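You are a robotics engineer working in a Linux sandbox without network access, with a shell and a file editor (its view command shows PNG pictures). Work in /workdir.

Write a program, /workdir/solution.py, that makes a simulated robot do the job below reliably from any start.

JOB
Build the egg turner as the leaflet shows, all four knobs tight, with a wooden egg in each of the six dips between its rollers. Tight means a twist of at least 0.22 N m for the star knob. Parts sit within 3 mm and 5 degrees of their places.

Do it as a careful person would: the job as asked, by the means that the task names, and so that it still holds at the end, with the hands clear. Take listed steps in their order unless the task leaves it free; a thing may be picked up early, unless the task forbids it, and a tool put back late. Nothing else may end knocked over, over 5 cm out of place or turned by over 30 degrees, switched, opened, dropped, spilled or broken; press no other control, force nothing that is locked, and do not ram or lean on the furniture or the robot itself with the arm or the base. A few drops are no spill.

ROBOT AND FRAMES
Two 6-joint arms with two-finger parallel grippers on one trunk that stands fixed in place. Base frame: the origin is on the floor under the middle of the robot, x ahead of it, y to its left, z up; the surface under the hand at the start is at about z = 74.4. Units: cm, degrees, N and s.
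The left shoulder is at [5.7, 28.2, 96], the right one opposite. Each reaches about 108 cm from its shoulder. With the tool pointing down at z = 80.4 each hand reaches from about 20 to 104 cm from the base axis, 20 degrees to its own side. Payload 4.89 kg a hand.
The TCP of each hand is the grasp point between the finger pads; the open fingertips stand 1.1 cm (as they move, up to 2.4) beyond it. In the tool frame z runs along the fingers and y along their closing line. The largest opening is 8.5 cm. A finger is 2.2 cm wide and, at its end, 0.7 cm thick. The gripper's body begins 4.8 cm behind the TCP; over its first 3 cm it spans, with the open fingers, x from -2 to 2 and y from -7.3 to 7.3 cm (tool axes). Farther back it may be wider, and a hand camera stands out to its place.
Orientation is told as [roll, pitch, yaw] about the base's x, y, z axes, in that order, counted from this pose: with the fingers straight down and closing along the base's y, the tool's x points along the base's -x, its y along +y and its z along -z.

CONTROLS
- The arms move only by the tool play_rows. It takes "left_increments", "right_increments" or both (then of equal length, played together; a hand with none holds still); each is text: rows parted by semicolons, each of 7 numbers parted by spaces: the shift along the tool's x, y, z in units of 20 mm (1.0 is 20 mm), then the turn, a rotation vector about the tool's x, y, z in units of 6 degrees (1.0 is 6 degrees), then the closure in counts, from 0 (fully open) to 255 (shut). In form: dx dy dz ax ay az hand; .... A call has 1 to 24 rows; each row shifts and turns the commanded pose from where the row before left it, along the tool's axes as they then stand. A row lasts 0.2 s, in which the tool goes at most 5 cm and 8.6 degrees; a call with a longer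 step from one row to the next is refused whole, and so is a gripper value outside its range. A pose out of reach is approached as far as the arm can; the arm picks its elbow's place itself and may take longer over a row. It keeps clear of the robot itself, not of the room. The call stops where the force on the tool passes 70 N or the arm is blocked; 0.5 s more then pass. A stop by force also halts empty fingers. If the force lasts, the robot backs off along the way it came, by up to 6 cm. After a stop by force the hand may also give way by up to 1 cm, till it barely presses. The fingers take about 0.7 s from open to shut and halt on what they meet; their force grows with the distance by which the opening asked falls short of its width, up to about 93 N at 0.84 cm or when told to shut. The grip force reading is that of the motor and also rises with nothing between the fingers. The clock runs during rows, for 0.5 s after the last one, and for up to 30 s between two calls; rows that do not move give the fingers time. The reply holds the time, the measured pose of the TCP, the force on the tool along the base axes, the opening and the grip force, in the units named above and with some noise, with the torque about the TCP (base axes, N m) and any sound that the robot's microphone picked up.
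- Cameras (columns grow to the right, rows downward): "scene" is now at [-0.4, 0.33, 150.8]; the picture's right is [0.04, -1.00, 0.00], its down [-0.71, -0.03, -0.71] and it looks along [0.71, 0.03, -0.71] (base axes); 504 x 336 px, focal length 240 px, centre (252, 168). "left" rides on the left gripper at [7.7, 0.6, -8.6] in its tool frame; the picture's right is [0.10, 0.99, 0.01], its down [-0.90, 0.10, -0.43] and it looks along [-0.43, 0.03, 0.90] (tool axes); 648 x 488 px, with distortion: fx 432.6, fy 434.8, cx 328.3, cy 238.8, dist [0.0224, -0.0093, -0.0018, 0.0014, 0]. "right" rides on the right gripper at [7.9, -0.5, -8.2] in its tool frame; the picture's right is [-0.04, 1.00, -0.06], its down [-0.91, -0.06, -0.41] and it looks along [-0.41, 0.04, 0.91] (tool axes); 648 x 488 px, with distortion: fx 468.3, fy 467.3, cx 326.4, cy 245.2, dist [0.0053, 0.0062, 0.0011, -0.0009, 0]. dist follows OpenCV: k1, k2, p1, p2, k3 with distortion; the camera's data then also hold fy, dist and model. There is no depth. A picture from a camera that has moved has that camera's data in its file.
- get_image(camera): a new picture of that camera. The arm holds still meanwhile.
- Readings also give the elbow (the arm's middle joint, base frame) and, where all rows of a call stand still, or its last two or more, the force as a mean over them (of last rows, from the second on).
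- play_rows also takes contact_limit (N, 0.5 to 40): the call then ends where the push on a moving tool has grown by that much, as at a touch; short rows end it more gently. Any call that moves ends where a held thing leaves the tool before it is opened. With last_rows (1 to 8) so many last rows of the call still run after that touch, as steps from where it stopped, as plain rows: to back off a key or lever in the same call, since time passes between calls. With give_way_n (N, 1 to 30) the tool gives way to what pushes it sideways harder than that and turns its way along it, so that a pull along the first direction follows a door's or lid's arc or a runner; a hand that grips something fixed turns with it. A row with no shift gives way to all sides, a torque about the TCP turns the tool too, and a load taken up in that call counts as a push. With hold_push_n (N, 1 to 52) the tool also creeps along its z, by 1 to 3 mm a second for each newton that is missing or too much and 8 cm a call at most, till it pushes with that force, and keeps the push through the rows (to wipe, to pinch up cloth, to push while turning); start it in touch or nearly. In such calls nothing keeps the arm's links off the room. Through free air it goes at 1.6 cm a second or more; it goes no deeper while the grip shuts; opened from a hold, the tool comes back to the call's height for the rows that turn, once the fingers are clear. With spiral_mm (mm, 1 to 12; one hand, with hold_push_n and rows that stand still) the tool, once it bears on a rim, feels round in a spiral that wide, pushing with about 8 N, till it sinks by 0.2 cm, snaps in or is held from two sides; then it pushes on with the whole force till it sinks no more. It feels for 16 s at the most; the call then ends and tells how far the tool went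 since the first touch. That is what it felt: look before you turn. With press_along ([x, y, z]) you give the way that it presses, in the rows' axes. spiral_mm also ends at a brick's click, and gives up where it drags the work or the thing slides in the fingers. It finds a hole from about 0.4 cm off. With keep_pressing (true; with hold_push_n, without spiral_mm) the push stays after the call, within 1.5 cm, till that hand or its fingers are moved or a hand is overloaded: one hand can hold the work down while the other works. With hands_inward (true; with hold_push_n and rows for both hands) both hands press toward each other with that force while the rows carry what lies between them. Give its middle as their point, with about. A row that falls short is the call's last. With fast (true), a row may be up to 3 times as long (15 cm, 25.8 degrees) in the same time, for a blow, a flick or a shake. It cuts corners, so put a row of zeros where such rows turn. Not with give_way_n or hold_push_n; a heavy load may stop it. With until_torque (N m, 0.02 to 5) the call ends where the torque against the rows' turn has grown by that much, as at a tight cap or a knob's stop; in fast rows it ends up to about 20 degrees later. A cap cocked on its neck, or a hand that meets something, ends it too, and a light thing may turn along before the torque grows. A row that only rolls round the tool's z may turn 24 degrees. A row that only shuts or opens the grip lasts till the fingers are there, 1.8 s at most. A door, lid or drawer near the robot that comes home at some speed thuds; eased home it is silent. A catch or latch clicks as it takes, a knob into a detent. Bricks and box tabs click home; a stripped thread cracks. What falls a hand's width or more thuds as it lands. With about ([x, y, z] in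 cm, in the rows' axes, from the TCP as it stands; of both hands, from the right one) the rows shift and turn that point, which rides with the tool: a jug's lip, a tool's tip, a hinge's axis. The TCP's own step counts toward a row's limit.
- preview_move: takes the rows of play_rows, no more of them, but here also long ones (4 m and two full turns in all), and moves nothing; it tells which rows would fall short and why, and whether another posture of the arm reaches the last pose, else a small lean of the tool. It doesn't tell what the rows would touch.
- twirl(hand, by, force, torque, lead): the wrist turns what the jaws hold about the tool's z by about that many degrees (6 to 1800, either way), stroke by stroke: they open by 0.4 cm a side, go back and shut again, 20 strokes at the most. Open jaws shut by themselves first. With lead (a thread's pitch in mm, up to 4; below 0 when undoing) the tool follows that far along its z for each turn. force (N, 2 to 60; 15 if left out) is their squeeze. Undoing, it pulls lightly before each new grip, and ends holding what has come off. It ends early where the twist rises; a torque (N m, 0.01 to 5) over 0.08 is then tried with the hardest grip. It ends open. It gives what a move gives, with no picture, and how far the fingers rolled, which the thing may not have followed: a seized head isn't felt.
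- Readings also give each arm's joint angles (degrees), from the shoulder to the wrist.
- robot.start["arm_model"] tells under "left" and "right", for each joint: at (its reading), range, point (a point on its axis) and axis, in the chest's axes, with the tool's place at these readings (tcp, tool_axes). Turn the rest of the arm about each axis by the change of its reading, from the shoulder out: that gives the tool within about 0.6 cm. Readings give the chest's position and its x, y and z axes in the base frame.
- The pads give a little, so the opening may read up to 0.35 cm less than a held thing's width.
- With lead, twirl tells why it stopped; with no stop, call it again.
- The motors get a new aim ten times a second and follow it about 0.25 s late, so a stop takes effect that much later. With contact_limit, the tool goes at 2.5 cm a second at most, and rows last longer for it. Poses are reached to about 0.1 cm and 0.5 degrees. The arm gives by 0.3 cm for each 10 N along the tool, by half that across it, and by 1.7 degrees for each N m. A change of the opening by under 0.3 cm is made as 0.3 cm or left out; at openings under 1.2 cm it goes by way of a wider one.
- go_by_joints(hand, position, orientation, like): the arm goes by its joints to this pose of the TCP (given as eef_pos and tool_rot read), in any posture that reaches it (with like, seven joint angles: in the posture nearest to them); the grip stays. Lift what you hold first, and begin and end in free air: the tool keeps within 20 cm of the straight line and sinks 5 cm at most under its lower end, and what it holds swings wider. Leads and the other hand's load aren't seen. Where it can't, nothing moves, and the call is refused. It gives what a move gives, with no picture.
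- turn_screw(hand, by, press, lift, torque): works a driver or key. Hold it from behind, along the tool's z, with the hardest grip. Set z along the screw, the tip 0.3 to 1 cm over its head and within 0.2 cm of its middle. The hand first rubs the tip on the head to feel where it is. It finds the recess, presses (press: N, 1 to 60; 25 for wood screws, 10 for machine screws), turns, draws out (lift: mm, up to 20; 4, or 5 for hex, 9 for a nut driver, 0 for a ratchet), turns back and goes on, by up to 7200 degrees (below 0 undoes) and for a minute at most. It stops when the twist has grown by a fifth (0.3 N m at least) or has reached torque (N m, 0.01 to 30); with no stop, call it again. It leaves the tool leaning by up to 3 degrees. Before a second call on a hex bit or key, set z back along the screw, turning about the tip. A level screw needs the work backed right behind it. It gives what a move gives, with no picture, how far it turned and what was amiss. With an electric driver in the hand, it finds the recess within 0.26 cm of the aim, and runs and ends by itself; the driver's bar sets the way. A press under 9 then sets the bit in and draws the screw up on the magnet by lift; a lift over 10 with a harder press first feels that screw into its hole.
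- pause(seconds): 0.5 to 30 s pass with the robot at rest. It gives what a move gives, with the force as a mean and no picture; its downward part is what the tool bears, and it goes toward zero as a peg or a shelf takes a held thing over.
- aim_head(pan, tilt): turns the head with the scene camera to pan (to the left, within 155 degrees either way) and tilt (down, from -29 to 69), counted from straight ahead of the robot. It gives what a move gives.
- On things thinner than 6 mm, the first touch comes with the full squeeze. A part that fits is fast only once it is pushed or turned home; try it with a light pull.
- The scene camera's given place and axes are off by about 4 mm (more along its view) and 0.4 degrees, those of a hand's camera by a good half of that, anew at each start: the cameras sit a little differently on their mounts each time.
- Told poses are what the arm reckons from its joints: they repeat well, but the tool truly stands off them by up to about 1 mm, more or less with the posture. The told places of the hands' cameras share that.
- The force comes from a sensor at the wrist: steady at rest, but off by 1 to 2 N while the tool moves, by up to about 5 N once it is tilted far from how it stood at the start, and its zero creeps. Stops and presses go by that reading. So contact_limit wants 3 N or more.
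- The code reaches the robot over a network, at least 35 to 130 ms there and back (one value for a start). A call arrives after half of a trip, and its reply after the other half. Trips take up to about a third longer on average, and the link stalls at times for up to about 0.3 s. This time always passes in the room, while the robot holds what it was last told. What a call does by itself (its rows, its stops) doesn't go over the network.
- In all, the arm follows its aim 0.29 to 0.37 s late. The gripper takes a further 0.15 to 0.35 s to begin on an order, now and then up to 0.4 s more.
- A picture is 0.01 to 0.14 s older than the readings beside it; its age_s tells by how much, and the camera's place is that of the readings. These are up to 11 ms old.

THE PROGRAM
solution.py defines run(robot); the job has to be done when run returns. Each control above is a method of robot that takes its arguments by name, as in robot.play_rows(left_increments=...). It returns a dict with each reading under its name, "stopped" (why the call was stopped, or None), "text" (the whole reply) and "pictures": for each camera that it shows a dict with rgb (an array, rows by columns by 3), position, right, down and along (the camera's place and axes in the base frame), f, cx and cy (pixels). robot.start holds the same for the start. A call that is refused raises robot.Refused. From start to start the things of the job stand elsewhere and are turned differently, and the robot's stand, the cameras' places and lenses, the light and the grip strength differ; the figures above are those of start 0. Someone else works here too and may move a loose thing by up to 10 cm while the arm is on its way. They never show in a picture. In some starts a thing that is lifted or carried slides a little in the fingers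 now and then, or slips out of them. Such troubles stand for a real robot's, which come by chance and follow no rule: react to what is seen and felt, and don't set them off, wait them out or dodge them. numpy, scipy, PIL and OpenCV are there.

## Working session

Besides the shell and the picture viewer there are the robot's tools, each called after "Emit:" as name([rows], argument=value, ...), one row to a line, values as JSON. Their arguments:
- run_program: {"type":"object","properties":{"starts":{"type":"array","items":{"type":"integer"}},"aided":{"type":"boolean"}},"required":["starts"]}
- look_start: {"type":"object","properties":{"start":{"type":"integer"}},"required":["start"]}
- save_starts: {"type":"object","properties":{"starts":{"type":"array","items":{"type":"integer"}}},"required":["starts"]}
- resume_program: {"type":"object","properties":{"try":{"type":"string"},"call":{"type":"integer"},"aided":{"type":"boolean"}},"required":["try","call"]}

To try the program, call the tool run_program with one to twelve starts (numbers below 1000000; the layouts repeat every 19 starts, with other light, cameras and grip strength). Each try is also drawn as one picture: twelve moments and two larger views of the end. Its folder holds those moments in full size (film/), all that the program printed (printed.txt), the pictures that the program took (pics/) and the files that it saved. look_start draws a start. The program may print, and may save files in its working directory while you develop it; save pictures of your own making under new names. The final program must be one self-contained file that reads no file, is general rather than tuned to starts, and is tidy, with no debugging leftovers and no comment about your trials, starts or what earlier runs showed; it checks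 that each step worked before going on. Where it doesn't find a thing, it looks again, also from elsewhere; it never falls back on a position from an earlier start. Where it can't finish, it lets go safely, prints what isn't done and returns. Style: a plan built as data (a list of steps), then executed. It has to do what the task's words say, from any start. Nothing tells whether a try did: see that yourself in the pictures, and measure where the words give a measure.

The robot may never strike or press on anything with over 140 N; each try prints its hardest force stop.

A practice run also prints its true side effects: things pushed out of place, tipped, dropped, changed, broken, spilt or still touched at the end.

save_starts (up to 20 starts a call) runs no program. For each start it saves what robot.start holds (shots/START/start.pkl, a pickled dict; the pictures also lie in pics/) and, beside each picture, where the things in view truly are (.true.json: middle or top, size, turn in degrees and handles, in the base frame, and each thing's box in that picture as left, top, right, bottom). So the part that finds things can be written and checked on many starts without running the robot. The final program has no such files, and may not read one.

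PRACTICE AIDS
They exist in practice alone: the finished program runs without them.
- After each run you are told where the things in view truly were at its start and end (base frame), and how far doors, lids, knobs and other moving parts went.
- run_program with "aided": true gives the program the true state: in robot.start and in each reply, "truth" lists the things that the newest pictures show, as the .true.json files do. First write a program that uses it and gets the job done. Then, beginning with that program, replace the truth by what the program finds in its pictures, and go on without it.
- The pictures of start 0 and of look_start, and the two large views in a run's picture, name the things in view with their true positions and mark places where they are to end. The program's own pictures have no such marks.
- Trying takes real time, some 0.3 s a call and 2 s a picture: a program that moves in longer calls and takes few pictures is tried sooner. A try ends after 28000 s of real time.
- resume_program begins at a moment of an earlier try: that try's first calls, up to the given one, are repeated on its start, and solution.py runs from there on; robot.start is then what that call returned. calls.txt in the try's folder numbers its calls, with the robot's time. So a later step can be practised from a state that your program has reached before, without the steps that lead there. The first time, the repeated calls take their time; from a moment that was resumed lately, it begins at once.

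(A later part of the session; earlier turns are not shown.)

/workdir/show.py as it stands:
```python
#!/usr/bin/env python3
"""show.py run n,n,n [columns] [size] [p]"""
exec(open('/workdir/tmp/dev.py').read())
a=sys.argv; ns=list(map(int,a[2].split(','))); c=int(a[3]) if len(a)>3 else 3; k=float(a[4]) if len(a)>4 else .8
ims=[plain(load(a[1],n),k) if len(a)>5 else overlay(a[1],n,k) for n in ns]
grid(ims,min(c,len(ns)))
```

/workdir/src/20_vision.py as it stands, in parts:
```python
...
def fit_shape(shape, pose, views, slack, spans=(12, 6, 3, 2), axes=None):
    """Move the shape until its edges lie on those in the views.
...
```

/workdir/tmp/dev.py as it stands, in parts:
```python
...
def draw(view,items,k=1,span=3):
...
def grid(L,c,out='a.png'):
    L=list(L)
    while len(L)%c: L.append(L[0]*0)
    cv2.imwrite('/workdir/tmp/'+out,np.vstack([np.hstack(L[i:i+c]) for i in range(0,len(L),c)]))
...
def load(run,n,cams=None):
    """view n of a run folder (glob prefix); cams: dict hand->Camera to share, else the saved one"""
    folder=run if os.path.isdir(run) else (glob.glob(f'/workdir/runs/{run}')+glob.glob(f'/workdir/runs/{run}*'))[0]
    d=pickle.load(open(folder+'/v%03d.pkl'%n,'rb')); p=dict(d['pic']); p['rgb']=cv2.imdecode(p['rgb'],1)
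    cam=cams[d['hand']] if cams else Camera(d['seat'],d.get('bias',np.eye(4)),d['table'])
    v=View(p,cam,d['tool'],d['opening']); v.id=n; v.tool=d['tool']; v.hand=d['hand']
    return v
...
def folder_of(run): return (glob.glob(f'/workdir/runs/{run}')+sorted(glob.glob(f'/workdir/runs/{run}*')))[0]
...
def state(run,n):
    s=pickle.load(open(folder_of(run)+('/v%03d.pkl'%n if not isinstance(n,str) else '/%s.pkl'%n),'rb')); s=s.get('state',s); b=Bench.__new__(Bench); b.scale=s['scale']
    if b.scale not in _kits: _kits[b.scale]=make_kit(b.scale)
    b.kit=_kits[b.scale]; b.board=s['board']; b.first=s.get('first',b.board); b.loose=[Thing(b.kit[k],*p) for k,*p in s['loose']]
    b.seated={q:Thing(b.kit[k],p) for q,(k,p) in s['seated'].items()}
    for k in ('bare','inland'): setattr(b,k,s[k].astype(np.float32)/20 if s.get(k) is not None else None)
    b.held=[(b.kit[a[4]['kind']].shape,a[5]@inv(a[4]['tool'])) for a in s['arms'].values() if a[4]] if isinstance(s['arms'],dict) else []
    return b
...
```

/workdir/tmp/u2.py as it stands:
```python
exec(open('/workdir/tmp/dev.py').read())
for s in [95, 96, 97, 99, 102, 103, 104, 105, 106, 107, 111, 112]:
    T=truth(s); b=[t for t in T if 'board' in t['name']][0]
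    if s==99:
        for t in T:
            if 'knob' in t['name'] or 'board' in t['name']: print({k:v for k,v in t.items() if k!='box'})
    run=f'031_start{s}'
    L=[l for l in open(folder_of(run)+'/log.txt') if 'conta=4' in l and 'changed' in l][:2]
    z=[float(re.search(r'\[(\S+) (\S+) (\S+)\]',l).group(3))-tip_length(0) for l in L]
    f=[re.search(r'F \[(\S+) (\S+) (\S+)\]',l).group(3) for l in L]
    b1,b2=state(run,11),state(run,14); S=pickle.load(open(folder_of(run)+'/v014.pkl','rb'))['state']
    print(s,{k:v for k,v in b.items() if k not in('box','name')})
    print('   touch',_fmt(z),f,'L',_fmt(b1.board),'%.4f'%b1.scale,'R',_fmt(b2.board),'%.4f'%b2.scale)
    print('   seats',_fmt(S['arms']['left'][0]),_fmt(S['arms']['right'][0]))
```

```bash
cd /workdir && awk '/^c595 .*CHECKPOINT/{on=1} /^c959/{on=0} on' runs/036_start128/printed.txt | grep -v "seat roller\|follow\|in hand" | cut -c1-150 | head -48; awk '$1>="c574" && $1<="c594" && length($1)==4' runs/036_start128/log.txt | grep -v pause | cut -c1-190;  awk '$1>="c640" && $1<="c668" && length($1)==4' runs/036_start128/log.txt | grep -v pause | cut -c1-190 | head -14
```

```text
c595 v94 == CHECKPOINT take_stock knob clock 1206.00 19:46
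c612 v102 board 0.94 0.93 610 <0.03 0.03 0.00 | 0.00 0.00 0.02>
c618 v105 board 0.92 0.92 874 <0.02 -0.04 0.00 | 0.00 0.00 0.05>
c618 v105    seat knob [-13.50 6.90] False 0.01 142 <-0.36 -0.36 -0.00 | 0.00 0.00 1.31>
c618 v105    seat knob [-13.50 -9.70] False 1.00 28 <-0.36 -0.93 0.00 | 0.00 0.00 33.89>
c625 v108 stock [[knob 0.86 True <91.08 -7.62 79.93 | -0.33 0.12 7.63>] [knob 0.76 False <73.59 -22.31 73.26 | 0.00 0.00 46.57>]] 11
c625 v108 == CHECKPOINT nudge roller clock 1273.40 19:48
c625 v108 nudge roller [-9.30 -1.40 4.70 90] [-0.23 0.03 0.01] right 0.71
c628 v110 board 0.90 0.88 189 <0.03 -0.04 0.00 | 0.00 0.00 -0.06>
c631 v110 width 3.32 3.37
c637 v111 board 0.93 0.92 304 <-0.04 0.04 0.00 | 0.00 0.00 0.02>
c637 v111 == CHECKPOINT mount knob clock 1304.80 19:48
c637 v111 hold knob [-13.50 -9.70 6.50 0] right <-0.91 0.00 3.25 | 0.00 -30.00 0.00> 2.77 None
c644 v113 width 2.40 2.46
Setback: the board is not where it was.
c648 v115 == CHECKPOINT take_stock knob clock 1320.20 19:48
c649 v115 OFF COURSE right <0.16 0.14 -0.11 | -1.73 1.78 0.44> [69.88 [14.67 29.69 -3.59 -5.60]]
c670 v123 board 0.93 0.92 612 <-1.15 0.52 0.00 | 0.00 0.00 5.58>
c676 v126 board 0.91 0.91 874 <0.01 -0.02 0.00 | 0.00 0.00 0.04>
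c676 v126    seat knob [-13.50 6.90] False 0.01 141 <-0.37 -0.30 -0.00 | 0.00 0.00 1.05>
c676 v126    seat knob [-13.50 -9.70] False 0.95 34 <-0.30 -0.88 0.00 | 0.00 0.00 8.91>
c683 v129 stock [[knob 0.84 True <91.82 -7.70 79.95 | -1.13 0.02 7.04>] [knob 0.79 False <73.59 -22.32 73.26 | 0.00 0.00 46.30>]] 11
c683 v129 == CHECKPOINT nudge roller clock 1399.70 19:50
c683 v129 nudge roller [9.30 -1.40 4.70 90] [0.27 0.09 0.00] left 0.60
c687 v131 board 0.93 0.96 190 <-0.01 -0.02 0.00 | 0.00 0.00 -0.01>
c690 v131 width 3.32 3.37
c696 v132 board 0.94 0.93 303 <-0.03 0.01 0.00 | 0.00 0.00 0.05>
c696 v132 == CHECKPOINT mount knob clock 1439.70 19:50
c696 v132 hold knob [-13.50 -9.70 6.50 0] right <-1.12 0.00 3.21 | 0.00 -36.00 0.00> 6.52 None
c704 v134 width 2.40 2.46
Setback: the board is not where it was.
c708 v136 == CHECKPOINT take_stock knob clock 1459.60 19:51
c709 v136 OFF COURSE right <0.03 0.10 -0.13 | -1.56 1.39 0.58> [68.72 [15.00 35.66 -5.30 -5.41]]
c730 v144 board 0.91 0.94 620 <-0.99 0.07 0.00 | 0.00 0.00 4.98>
c736 v147 board 0.89 0.91 871 <0.01 -0.04 0.00 | 0.00 0.00 0.01>
c736 v147    seat knob [-13.50 6.90] False 0.01 135 <-0.12 -0.37 0.00 | 0.00 0.00 39.63>
c736 v147    seat knob [-13.50 -9.70] False 0.98 33 <-0.34 -0.95 0.00 | 0.00 0.00 15.79>
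c743 v150 stock [[knob 0.83 True <92.88 -7.52 79.95 | -0.28 -0.31 7.61>] [knob 0.81 False <73.61 -22.32 73.27 | 0.00 0.00 -13.39>]] 11
c743 v150 == CHECKPOINT nudge roller clock 1548.60 19:53
c743 v150 nudge roller [3.10 -1.40 4.70 90] [0.28 0.08 0.02] left 0.79
c747 v152 board 0.92 0.96 255 <0.02 -0.03 0.00 | 0.00 0.00 -0.00>
c750 v152 width 3.32 3.37
c756 v153 board 0.94 0.93 303 <-0.06 0.01 0.00 | 0.00 0.00 0.05>
c756 v153 == CHECKPOINT nudge roller clock 1583.50 19:53
c756 v153 nudge roller [-3.10 -1.40 4.70 90] [0.22 -0.04 0.03] right 0.79
c760 v155 board 0.91 0.93 220 <0.02 0.00 0.00 | 0.00 0.00 -0.06>
c763 v155 width 3.36 3.37
c769 v156 board 0.93 0.92 304 <0.01 0.00 0.00 | 0.00 0.00 -0.02>
c575 1166.0 play_ r 14 conta=4 [88.84 -7.86 83.33] [0.20 -24.10 9.10] F [-0.50 0.60 2.00] T [-0.07 0.05 -0.04] w 2.4 67.1 row 13 (right hand): the force on the tool changed by as much as was
c576 1181.3 play_ r 2 hold_=8 spira=4 [90.19 -7.47 83.16] [-0.10 -24.10 8.40] F [-1.89 0.26 8.84] T [-0.02 -0.06 -0.06] w 2.4 67.6 
c577 1183.8 play_ r 9 [90.51 -6.88 83.15] [-0.20 -24.10 -51.50] F [-5.50 0.70 6.30] T [0.00 -0.24 0.04] w 2.4 67.9 
c578 1184.7 play_ r 1 [90.51 -6.88 83.15] [-0.20 -24.10 -51.50] F [-5.23 1.06 6.20] T [-0.04 -0.22 0.04] w 2.4 67.5 
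c582 1189.0 play_ r 1 [90.52 -6.88 83.15] [-0.20 -24.10 -51.50] F [-6.00 0.90 4.60] T [-0.06 -0.24 0.02] w 2.4 67.2 
c586 1193.2 play_ r 1 [90.53 -6.88 83.15] [-0.20 -24.10 -51.50] F [-5.90 0.60 3.40] T [-0.01 -0.25 0.03] w 2.4 67.6 
c590 1198.1 play_ r 4 conta=8 [90.66 -6.98 83.13] [-0.20 -24.20 -51.60] F [0.20 -1.70 -1.70] T [0.02 -0.19 0.04] w 2.4 67.6 row 4 (right hand): the force on the tool changed by as much as wa
c591 1199.4 play_ r 1 [90.65 -6.88 83.15] [-0.20 -24.20 -51.60] F [-1.64 -0.71 -0.01] T [0.07 -0.22 0.04] w 3.08 0.0 
c592 1201.0 play_ r 4 [90.62 -6.89 87.15] [-0.20 -24.20 -51.60] F [-1.60 0.40 0.30] T [-0.01 -0.22 0.01] w 3.08 0.1 
c593 1203.1 play_ r 4 [90.61 -6.90 92.09] [-0.20 -24.20 -51.50] F [-1.70 0.10 -0.10] T [0.02 -0.22 0.03] w 8.52 0.1 
c594 1206.0 play_ r 11 [70.21 1.87 102.27] [0.10 -14.00 9.10] F [-0.30 0.60 0.30] T [-0.05 -0.04 -0.06] w 8.52 0.0 
c640 1311.0 play_ r 6 [90.12 -7.67 86.74] [-0.70 -29.90 8.10] F [-0.10 1.00 1.80] T [-0.11 0.13 -0.09] w 3.52 0.0 
c642 1312.0 play_ r 1 [90.14 -7.64 86.28] [-0.70 -29.90 8.10] F [-0.90 0.80 1.60] T [-0.09 -0.01 -0.10] w 3.52 0.0 
c643 1314.5 play_ r 9 conta=6 [90.18 -7.63 83.24] [-0.70 -29.90 8.10] F [-0.50 0.60 1.80] T [-0.05 0.06 -0.06] w 3.52 0.1 
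c644 1316.1 play_ r 1 [90.19 -7.65 83.25] [-0.70 -29.90 8.60] F [-0.49 0.29 1.80] T [-0.07 0.02 -0.04] w 2.4 69.9 
c645 1317.9 play_ r 4 [90.15 -7.69 86.17] [-1.30 -30.20 8.80] F [0.40 0.20 -9.30] T [-0.83 -0.57 -0.15] w 2.44 70.1 
c646 1320.2 play_ r 8 [88.10 -10.30 93.50] [-0.40 -30.50 40.90] F [0.80 1.70 -11.20] T [-0.93 -0.83 -0.46] w 2.6 78.2 
c649 1323.6 play_ r 8 [90.01 -7.59 87.20] [1.60 -28.10 7.70] F [-2.70 2.50 -6.50] T [0.04 0.39 -0.04] w 2.44 70.5 
c650 1326.5 play_ r 24 conta=5 [90.23 -7.85 85.40] [1.70 -28.60 7.30] F [-1.10 1.20 -8.00] T [-0.53 -0.29 -0.11] w 2.4 69.9 row 11 (right hand): the force on the tool changed by as much as w
c651 1327.8 play_ r 1 [90.23 -7.86 85.51] [1.20 -28.70 7.60] F [-0.47 0.68 -1.17] T [-0.07 0.12 -0.08] w 3.16 0.1 
c652 1329.3 play_ r 4 [90.23 -7.94 89.52] [1.20 -28.60 7.60] F [-0.70 0.70 1.20] T [-0.08 -0.03 -0.09] w 3.16 0.1 
c653 1330.8 play_ r 4 [90.25 -7.99 94.46] [1.20 -28.60 7.50] F [-0.40 1.00 0.90] T [-0.10 0.01 -0.10] w 8.52 0.1 
c654 1334.3 play_ r 14 [55.86 -41.94 111.91] [0.20 -0.50 0.10] F [-0.60 1.20 -0.60] T [-0.14 -0.09 -0.04] w 8.52 0.1 
c656 1336.2 play_ r 5 [68.00 -52.05 112.00] [0.00 -11.90 0.20] F [-0.80 1.10 0.50] T [-0.14 -0.10 -0.06] w 8.52 0.0 
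c658 1338.5 play_ r 7 [65.97 -26.01 111.92] [-0.30 -11.90 0.20] F [-0.80 0.10 -0.10] T [0.01 -0.12 -0.02] w 8.52 0.0 
```

```bash
cd /workdir && for d in runs/036*; do echo -n "$(basename $d | cut -c10-): "; awk '/hold knob/{printf "\n   [%s %s]",substr($9,1,1),$15} / felt /{printf " | %s",$4} / spiral </{printf " sp%s %s %s>",$4,$5,$6} / touch /{printf " t%s",$4} / pull /{printf " %s",($5<-1.8?"OK":$5)}' $d/printed.txt | head -8 | cut -c1-230 | sed 's/0\././g'; echo; done
```

```text
114: 
   [l -6.00] | .64 t.62 OK
   [r .00] | .57 t.56 OK
   [r .00] | .65 t.63 OK
   [r .00] | .58 t.56 OK

116: 
   [l .00] | .70 t.68 -.44 OK
   [l -6.00] | .71 t.68 -.59 OK
   [r -3.00]
   [r -3.00] | .87 sp<-.71 -.01 -.63> t.85 -.47 -1.79 OK
   [r .00] | .80 sp<.01 .00 -.80> t.78 -.68 -.69 OK

117: 
   [l -6.00] | .74 t.70 OK
   [l .00] | .79 sp<.12 .04 -.78> t.76 -1.50 OK
   [r -3.00] | .87 sp<-1.21 -.42 -.32> t.87 4.15 2.73 1.29
   [r -36.00]
   [r -36.00]

118: 
   [l -6.00] | .68 t.65 OK
   [l .00] | .75 sp<-.05 .10 -.71> t.71 6.22 4.06 1.96
   [r -18.00] | .77 sp<-1.29 -.08 -.29> t.67 5.54 4.31 3.26
   [l -18.00]
   [r -18.00]
   [r -18.00] | 3.13 sp<-1.41 -.21 -2.82> t3.09 OK
   [r -18.00]

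119: 
120: 
   [l -6.00] | .68 t.66 OK
   [l .00] | .72 t.71 -1.23 OK
   [r .00] | .62 t.60 -.27 OK
   [r .00] | .62 t.60 OK

122: 
   [l -6.00] | .40 t.40 -1.53 OK
   [l .00] | .40 t.38 OK
   [r -6.00] | .48 t.44 OK
   [r .00] | .71 t.72 .11 -.55 -.74 | .69 t.69 -.43 -.52 -.43 | .41 t.38 OK

126: 
   [l -6.00]
   [l -6.00] | .51 t.49 OK
   [l -6.00] | .50 t.49 -.13 OK
   [r -12.00] | .54 t.50 OK
   [r .00] | .60 t.58 -.77 OK

127: 
128: 
   [l -6.00] | .66 sp<-.13 -.24 -.65> t.64 7.53 5.83 4.00
   [r .00] | .62 t.61 OK
   [r -24.00] | .89 sp<-1.50 .10 -.12> t.71 5.00 3.73 2.13
   [r -3.00]
   [r -36.00]
   [r -36.00]
   [r -36.00]

129: 
   [l -12.00] | .63 t.65 OK
   [l -6.00] | .65 t.64 OK
   [r -3.00] | .75 sp<-1.34 .37 -.09> t.72 7.37 5.94 4.54
   [r -36.00]
   [r -36.00]
   [r -36.00]
   [r -36.00]

132: 
   [l -6.00] | .48 t.48 OK
   [r -6.00] | .53 t.50 -1.59 OK
   [r -18.00] | .57 t.56 OK
   [r .00] | .50 t.47 -1.57 OK
```

```bash
cd /workdir && head -38 runs/036_start119/printed.txt | cut -c1-130; grep -E "hold rail" runs/036_start119/printed.txt | cut -c1-140; sed -i 's/^for s in .*/for s in map(int,sys.argv[2].split(",")):/; s/T=truth(s);/T=truth(s%19);/; s/run=f.031_start{s}./run=f"{sys.argv[1]}_start{s}"/' tmp/u2.py; python3 tmp/u2.py 036 119; ./show.py 036_start119 16,17,18,21 2 1
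```

```text
c37 v13 == CHECKPOINT mount rail clock 70.20 19:07
c37 v13 hold rail [0 -9.70 1.80 0] left <-7.59 0.00 3.99 | 0.00 0.00 0.00> 0.17 None
c40 v14 follow rail 0.93 192 <-0.22 -0.18 0.00 | 0.00 0.00 0.02>
c42 v15 follow rail 0.90 131 <-0.06 -0.06 0.00 | 0.00 0.00 -0.04>
c45 v15 width 1.81 1.80
c48 v16 in hand 0.82 172 <-0.18 0.24 -0.09 | -0.00 -0.25 0.00>
c49 v17 in hand 0.16 64 <0.01 -0.01 -0.00 | 0.00 0.00 -0.00>
c49 v17 board 0.80 0.68 158 <-0.05 0.16 0.00 | 0.00 0.00 -0.93>
c51 v18 in hand 0.11 63 <0.01 -0.00 0.00 | 0.00 0.00 -0.00>
c53 v18 lowered True 5.46
c54 v18 lowered True 5.46
c57 v19 in hand 0.78 172 <-0.18 0.22 -0.10 | 0.00 0.05 -0.00>
c58 v20 in hand 0.12 64 <0.00 -0.00 0.00 | 0.00 0.00 -0.00>
c58 v20 board 0.81 0.70 166 <0.01 -0.01 0.00 | 0.00 0.00 -0.01>
c60 v21 in hand 0.15 63 <0.00 0.02 0.00 | 0.00 0.00 -0.00>
c62 v21 lowered True 5.48
c63 v21 lowered True 5.47
c66 v22 in hand 0.79 171 <-0.17 0.21 -0.05 | 0.00 0.03 -0.00>
c67 v23 in hand 0.13 65 <0.01 -0.00 0.00 | 0.00 0.00 -0.00>
c67 v23 board 0.79 0.67 164 <0.01 0.01 0.00 | 0.00 0.00 -0.00>
c69 v24 in hand 0.09 64 <-0.00 -0.00 -0.00 | -0.00 0.00 -0.00>
c71 v24 lowered True 5.49
c72 v24 lowered True 5.44
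c75 v25 in hand 0.80 171 <-0.18 0.24 -0.09 | 0.00 -0.03 -0.00>
c76 v26 in hand 0.14 64 <0.00 -0.00 -0.00 | 0.00 0.00 -0.00>
c76 v26 board 0.82 0.71 163 <-0.01 0.00 0.00 | 0.00 0.00 -0.05>
c78 v27 in hand 0.15 65 <-0.00 -0.01 -0.00 | -0.00 0.00 -0.00>
c80 v27 lowered True 5.50
c81 v27 lowered True 5.50
c84 v28 in hand 0.78 171 <-0.16 0.21 -0.08 | -0.00 0.17 0.00>
c85 v29 in hand 0.09 65 <-0.01 -0.00 -0.00 | -0.00 0.00 0.00>
c85 v29 board 0.82 0.71 168 <0.01 -0.02 0.00 | 0.00 0.00 -0.01>
c87 v30 in hand 0.10 67 <-0.00 -0.00 0.00 | -0.00 0.00 0.00>
c89 v30 lowered True 5.49
c90 v30 lowered True 5.48
c93 v31 in hand 0.77 170 <-0.17 0.22 -0.12 | -0.00 0.06 0.00>
c94 v32 in hand 0.12 67 <-0.03 -0.00 0.00 | -0.00 0.00 0.00>
c94 v32 board 0.80 0.67 164 <0.01 0.00 0.00 | 0.00 0.00 -0.04>
c37 v13 hold rail [0 -9.70 1.80 0] left <-7.59 0.00 3.99 | 0.00 0.00 0.00> 0.17 None
c135 v47 hold rail [0 -9.70 1.80 0] left <7.59 0.00 3.99 | 0.00 0.00 180.00> 0.20 None
c238 v84 hold rail [0 -9.70 1.80 0] left <-7.59 0.00 3.99 | 0.00 0.00 0.00> 0.17 None
c341 v121 hold rail [0 -9.70 1.80 0] left <-7.59 0.00 3.99 | 0.00 0.00 0.00> 0.17 None
c444 v158 hold rail [0 -9.70 1.80 0] left <7.59 0.00 3.99 | 0.00 0.00 180.00> 0.20 None
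c547 v195 hold rail [0 -9.70 1.80 0] left <-7.59 0.00 3.99 | 0.00 0.00 0.00> 0.17 None
c650 v232 hold rail [0 -9.70 1.80 0] left <7.59 0.00 3.99 | 0.00 0.00 180.00> 0.20 None
119 {'centre': [88.2, 1.5, 78.6], 'size': [32.1, 22.9, 7.4], 'yaw': -87.0, 'tilt': 0, 'foot_top_z': [74.9, 82.4]}
   touch [76.91 76.80] ['0.40', '0.30'] L <88.51 1.35 75.11 | 0.00 0.00 -86.44> 1.0046 R <88.28 1.32 75.01 | 0.00 0.00 -86.79> 0.9993
   seats <-0.39 0.39 -0.36 | 0.01 0.92 0.28> <-0.05 0.03 0.03 | 0.16 -0.23 -0.10>
```

View /workdir/tmp/a.png

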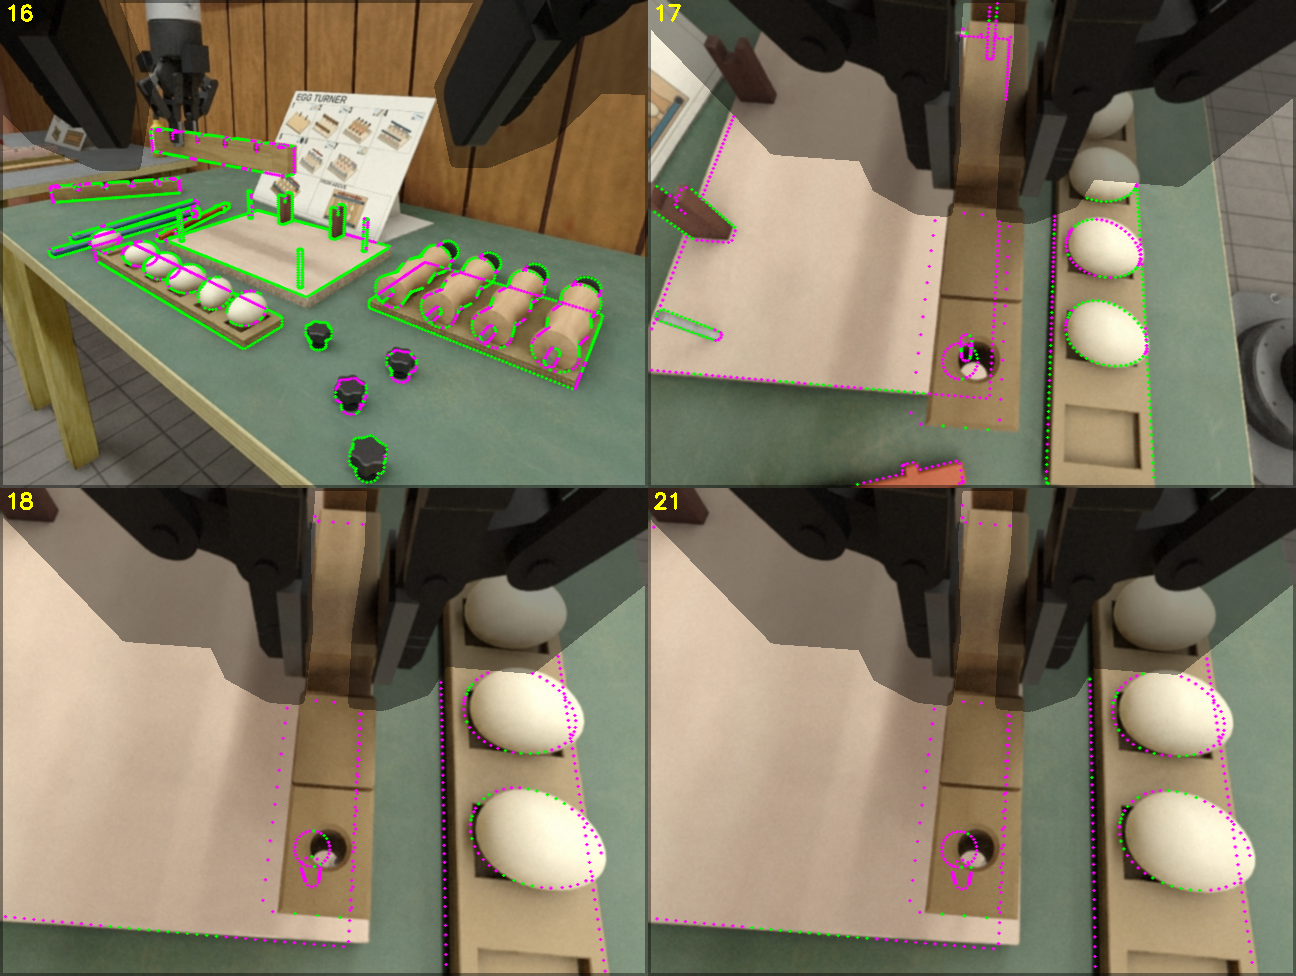

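```bash
cd /workdir && cat > tmp/u6.py <<'E'
exec(open('/workdir/tmp/dev.py').read())
run='036_start119'
S=pickle.load(open(folder_of(run)+'/v011.pkl','rb'))['state']; b=state(run,11); ims=[]
for n in range(6,11):
    v=load(run,n); v.camera.seat,v.camera.table=S['arms']['left'][:2]
    f=fit_shape(b.kit['board'].shape,b.board,[v],(1e-4,),(3,2)); print(n,f.support,f.count)
    ims.append(draw(v,[(b.kit['board'].shape,b.board)],.85))
grid(ims,3)
E
python3 tmp/u6.py; python3 tmp/u2.py 036 114,116,117,118,120,122,126,127,128,129,132 | grep -v "^1"
```

```text
6 0.9661906341553225 384
7 0.973535830358545 491
8 0.9076568200200202 423
9 0.9409595145826368 457
10 0.7022817033194317 416
   touch [76.13 76.13] ['0.80', '2.10'] L <85.49 1.12 74.39 | 0.00 0.00 -96.72> 0.9700 R <85.45 1.14 74.39 | 0.00 0.00 -96.58> 0.9690
   seats <-0.10 0.14 0.01 | -0.12 0.21 0.04> <0.10 -0.20 -0.24 | -0.17 -0.23 0.03>
   touch [75.94 75.92] ['0.60', '1.10'] L <86.16 7.96 74.06 | 0.00 0.00 97.06> 1.0446 R <86.17 7.89 74.04 | 0.00 0.00 96.87> 1.0471
   seats <-0.02 0.14 -0.17 | 0.12 0.22 -0.30> <0.07 -0.03 -0.17 | -0.38 -0.22 -0.07>
   touch [75.53 75.52] ['1.20', '1.00'] L <85.19 6.99 73.59 | 0.00 0.00 96.66> 1.0792 R <85.22 6.89 73.58 | 0.00 0.00 96.70> 1.0806
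   seats <0.04 0.10 -0.13 | 0.06 0.01 -0.05> <0.02 0.04 0.07 | 0.19 0.15 -0.10>
   touch [75.57 75.58] ['0.60', '0.60'] L <86.62 13.08 73.71 | 0.00 0.00 -87.72> 1.0361 R <86.64 12.91 73.71 | 0.00 0.00 -87.81> 1.0394
   seats <-0.11 0.36 -0.36 | 0.18 0.26 -0.19> <0.02 0.15 -0.05 | -0.10 -0.05 0.33>
   touch [75.71 75.78] ['0.10', '0.30'] L <86.11 2.62 73.82 | 0.00 0.00 -93.17> 1.0503 R <86.11 2.62 73.89 | 0.00 0.00 -93.28> 1.0526
   seats <-0.00 -0.01 -0.18 | 0.25 0.15 0.03> <-0.10 -0.01 0.28 | 0.32 -0.23 0.23>
   touch [75.90 76.00] ['1.10', '0.30'] L <84.65 9.24 74.05 | 0.00 0.00 -92.42> 1.0319 R <84.71 9.26 74.14 | 0.00 0.00 -92.33> 1.0338
   seats <-0.30 -0.45 -0.24 | -0.00 0.22 0.33> <0.18 0.05 0.25 | -0.52 0.03 -0.04>
   touch [74.85 74.88] ['1.30', '1.60'] L <92.44 1.31 73.13 | 0.00 0.00 -88.45> 0.9569 R <92.45 1.30 73.16 | 0.00 0.00 -88.46> 0.9571
   seats <-0.09 0.11 0.03 | 0.16 0.12 -0.13> <-0.03 0.03 0.41 | -0.09 0.06 0.27>
   touch [75.51 75.58] ['0.90', '0.00'] L <89.33 5.30 73.81 | 0.00 0.00 -92.97> 0.9448 R <89.31 5.14 73.89 | 0.00 0.00 -93.07> 0.9441
   seats <0.07 0.09 -0.60 | -0.02 -0.23 -0.07> <-0.04 -0.24 0.23 | -0.16 0.08 -0.40>
   touch [74.93 74.90] ['0.30', '1.30'] L <81.12 3.50 73.27 | 0.00 0.00 97.99> 0.9278 R <81.17 3.50 73.24 | 0.00 0.00 97.92> 0.9277
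   seats <0.04 0.29 0.26 | 0.26 0.11 -0.22> <0.11 0.01 -0.00 | -0.10 0.34 0.15>
   touch [75.56 75.55] ['0.60', '0.60'] L <94.08 5.09 73.83 | 0.00 0.00 -85.12> 0.9661 R <94.09 5.02 73.82 | 0.00 0.00 -85.23> 0.9636
   seats <-0.09 0.13 0.11 | 0.04 -0.00 0.04> <-0.00 -0.10 0.33 | -0.16 0.13 0.08>
   touch [75.14 75.20] ['0.70', '1.10'] L <88.88 4.88 73.48 | 0.00 0.00 -85.43> 0.9248 R <88.86 4.97 73.54 | 0.00 0.00 -85.35> 0.9244
   seats <-0.22 0.00 0.47 | 0.06 -0.11 -0.11> <-0.06 -0.04 -0.12 | -0.10 -0.08 -0.18>
```

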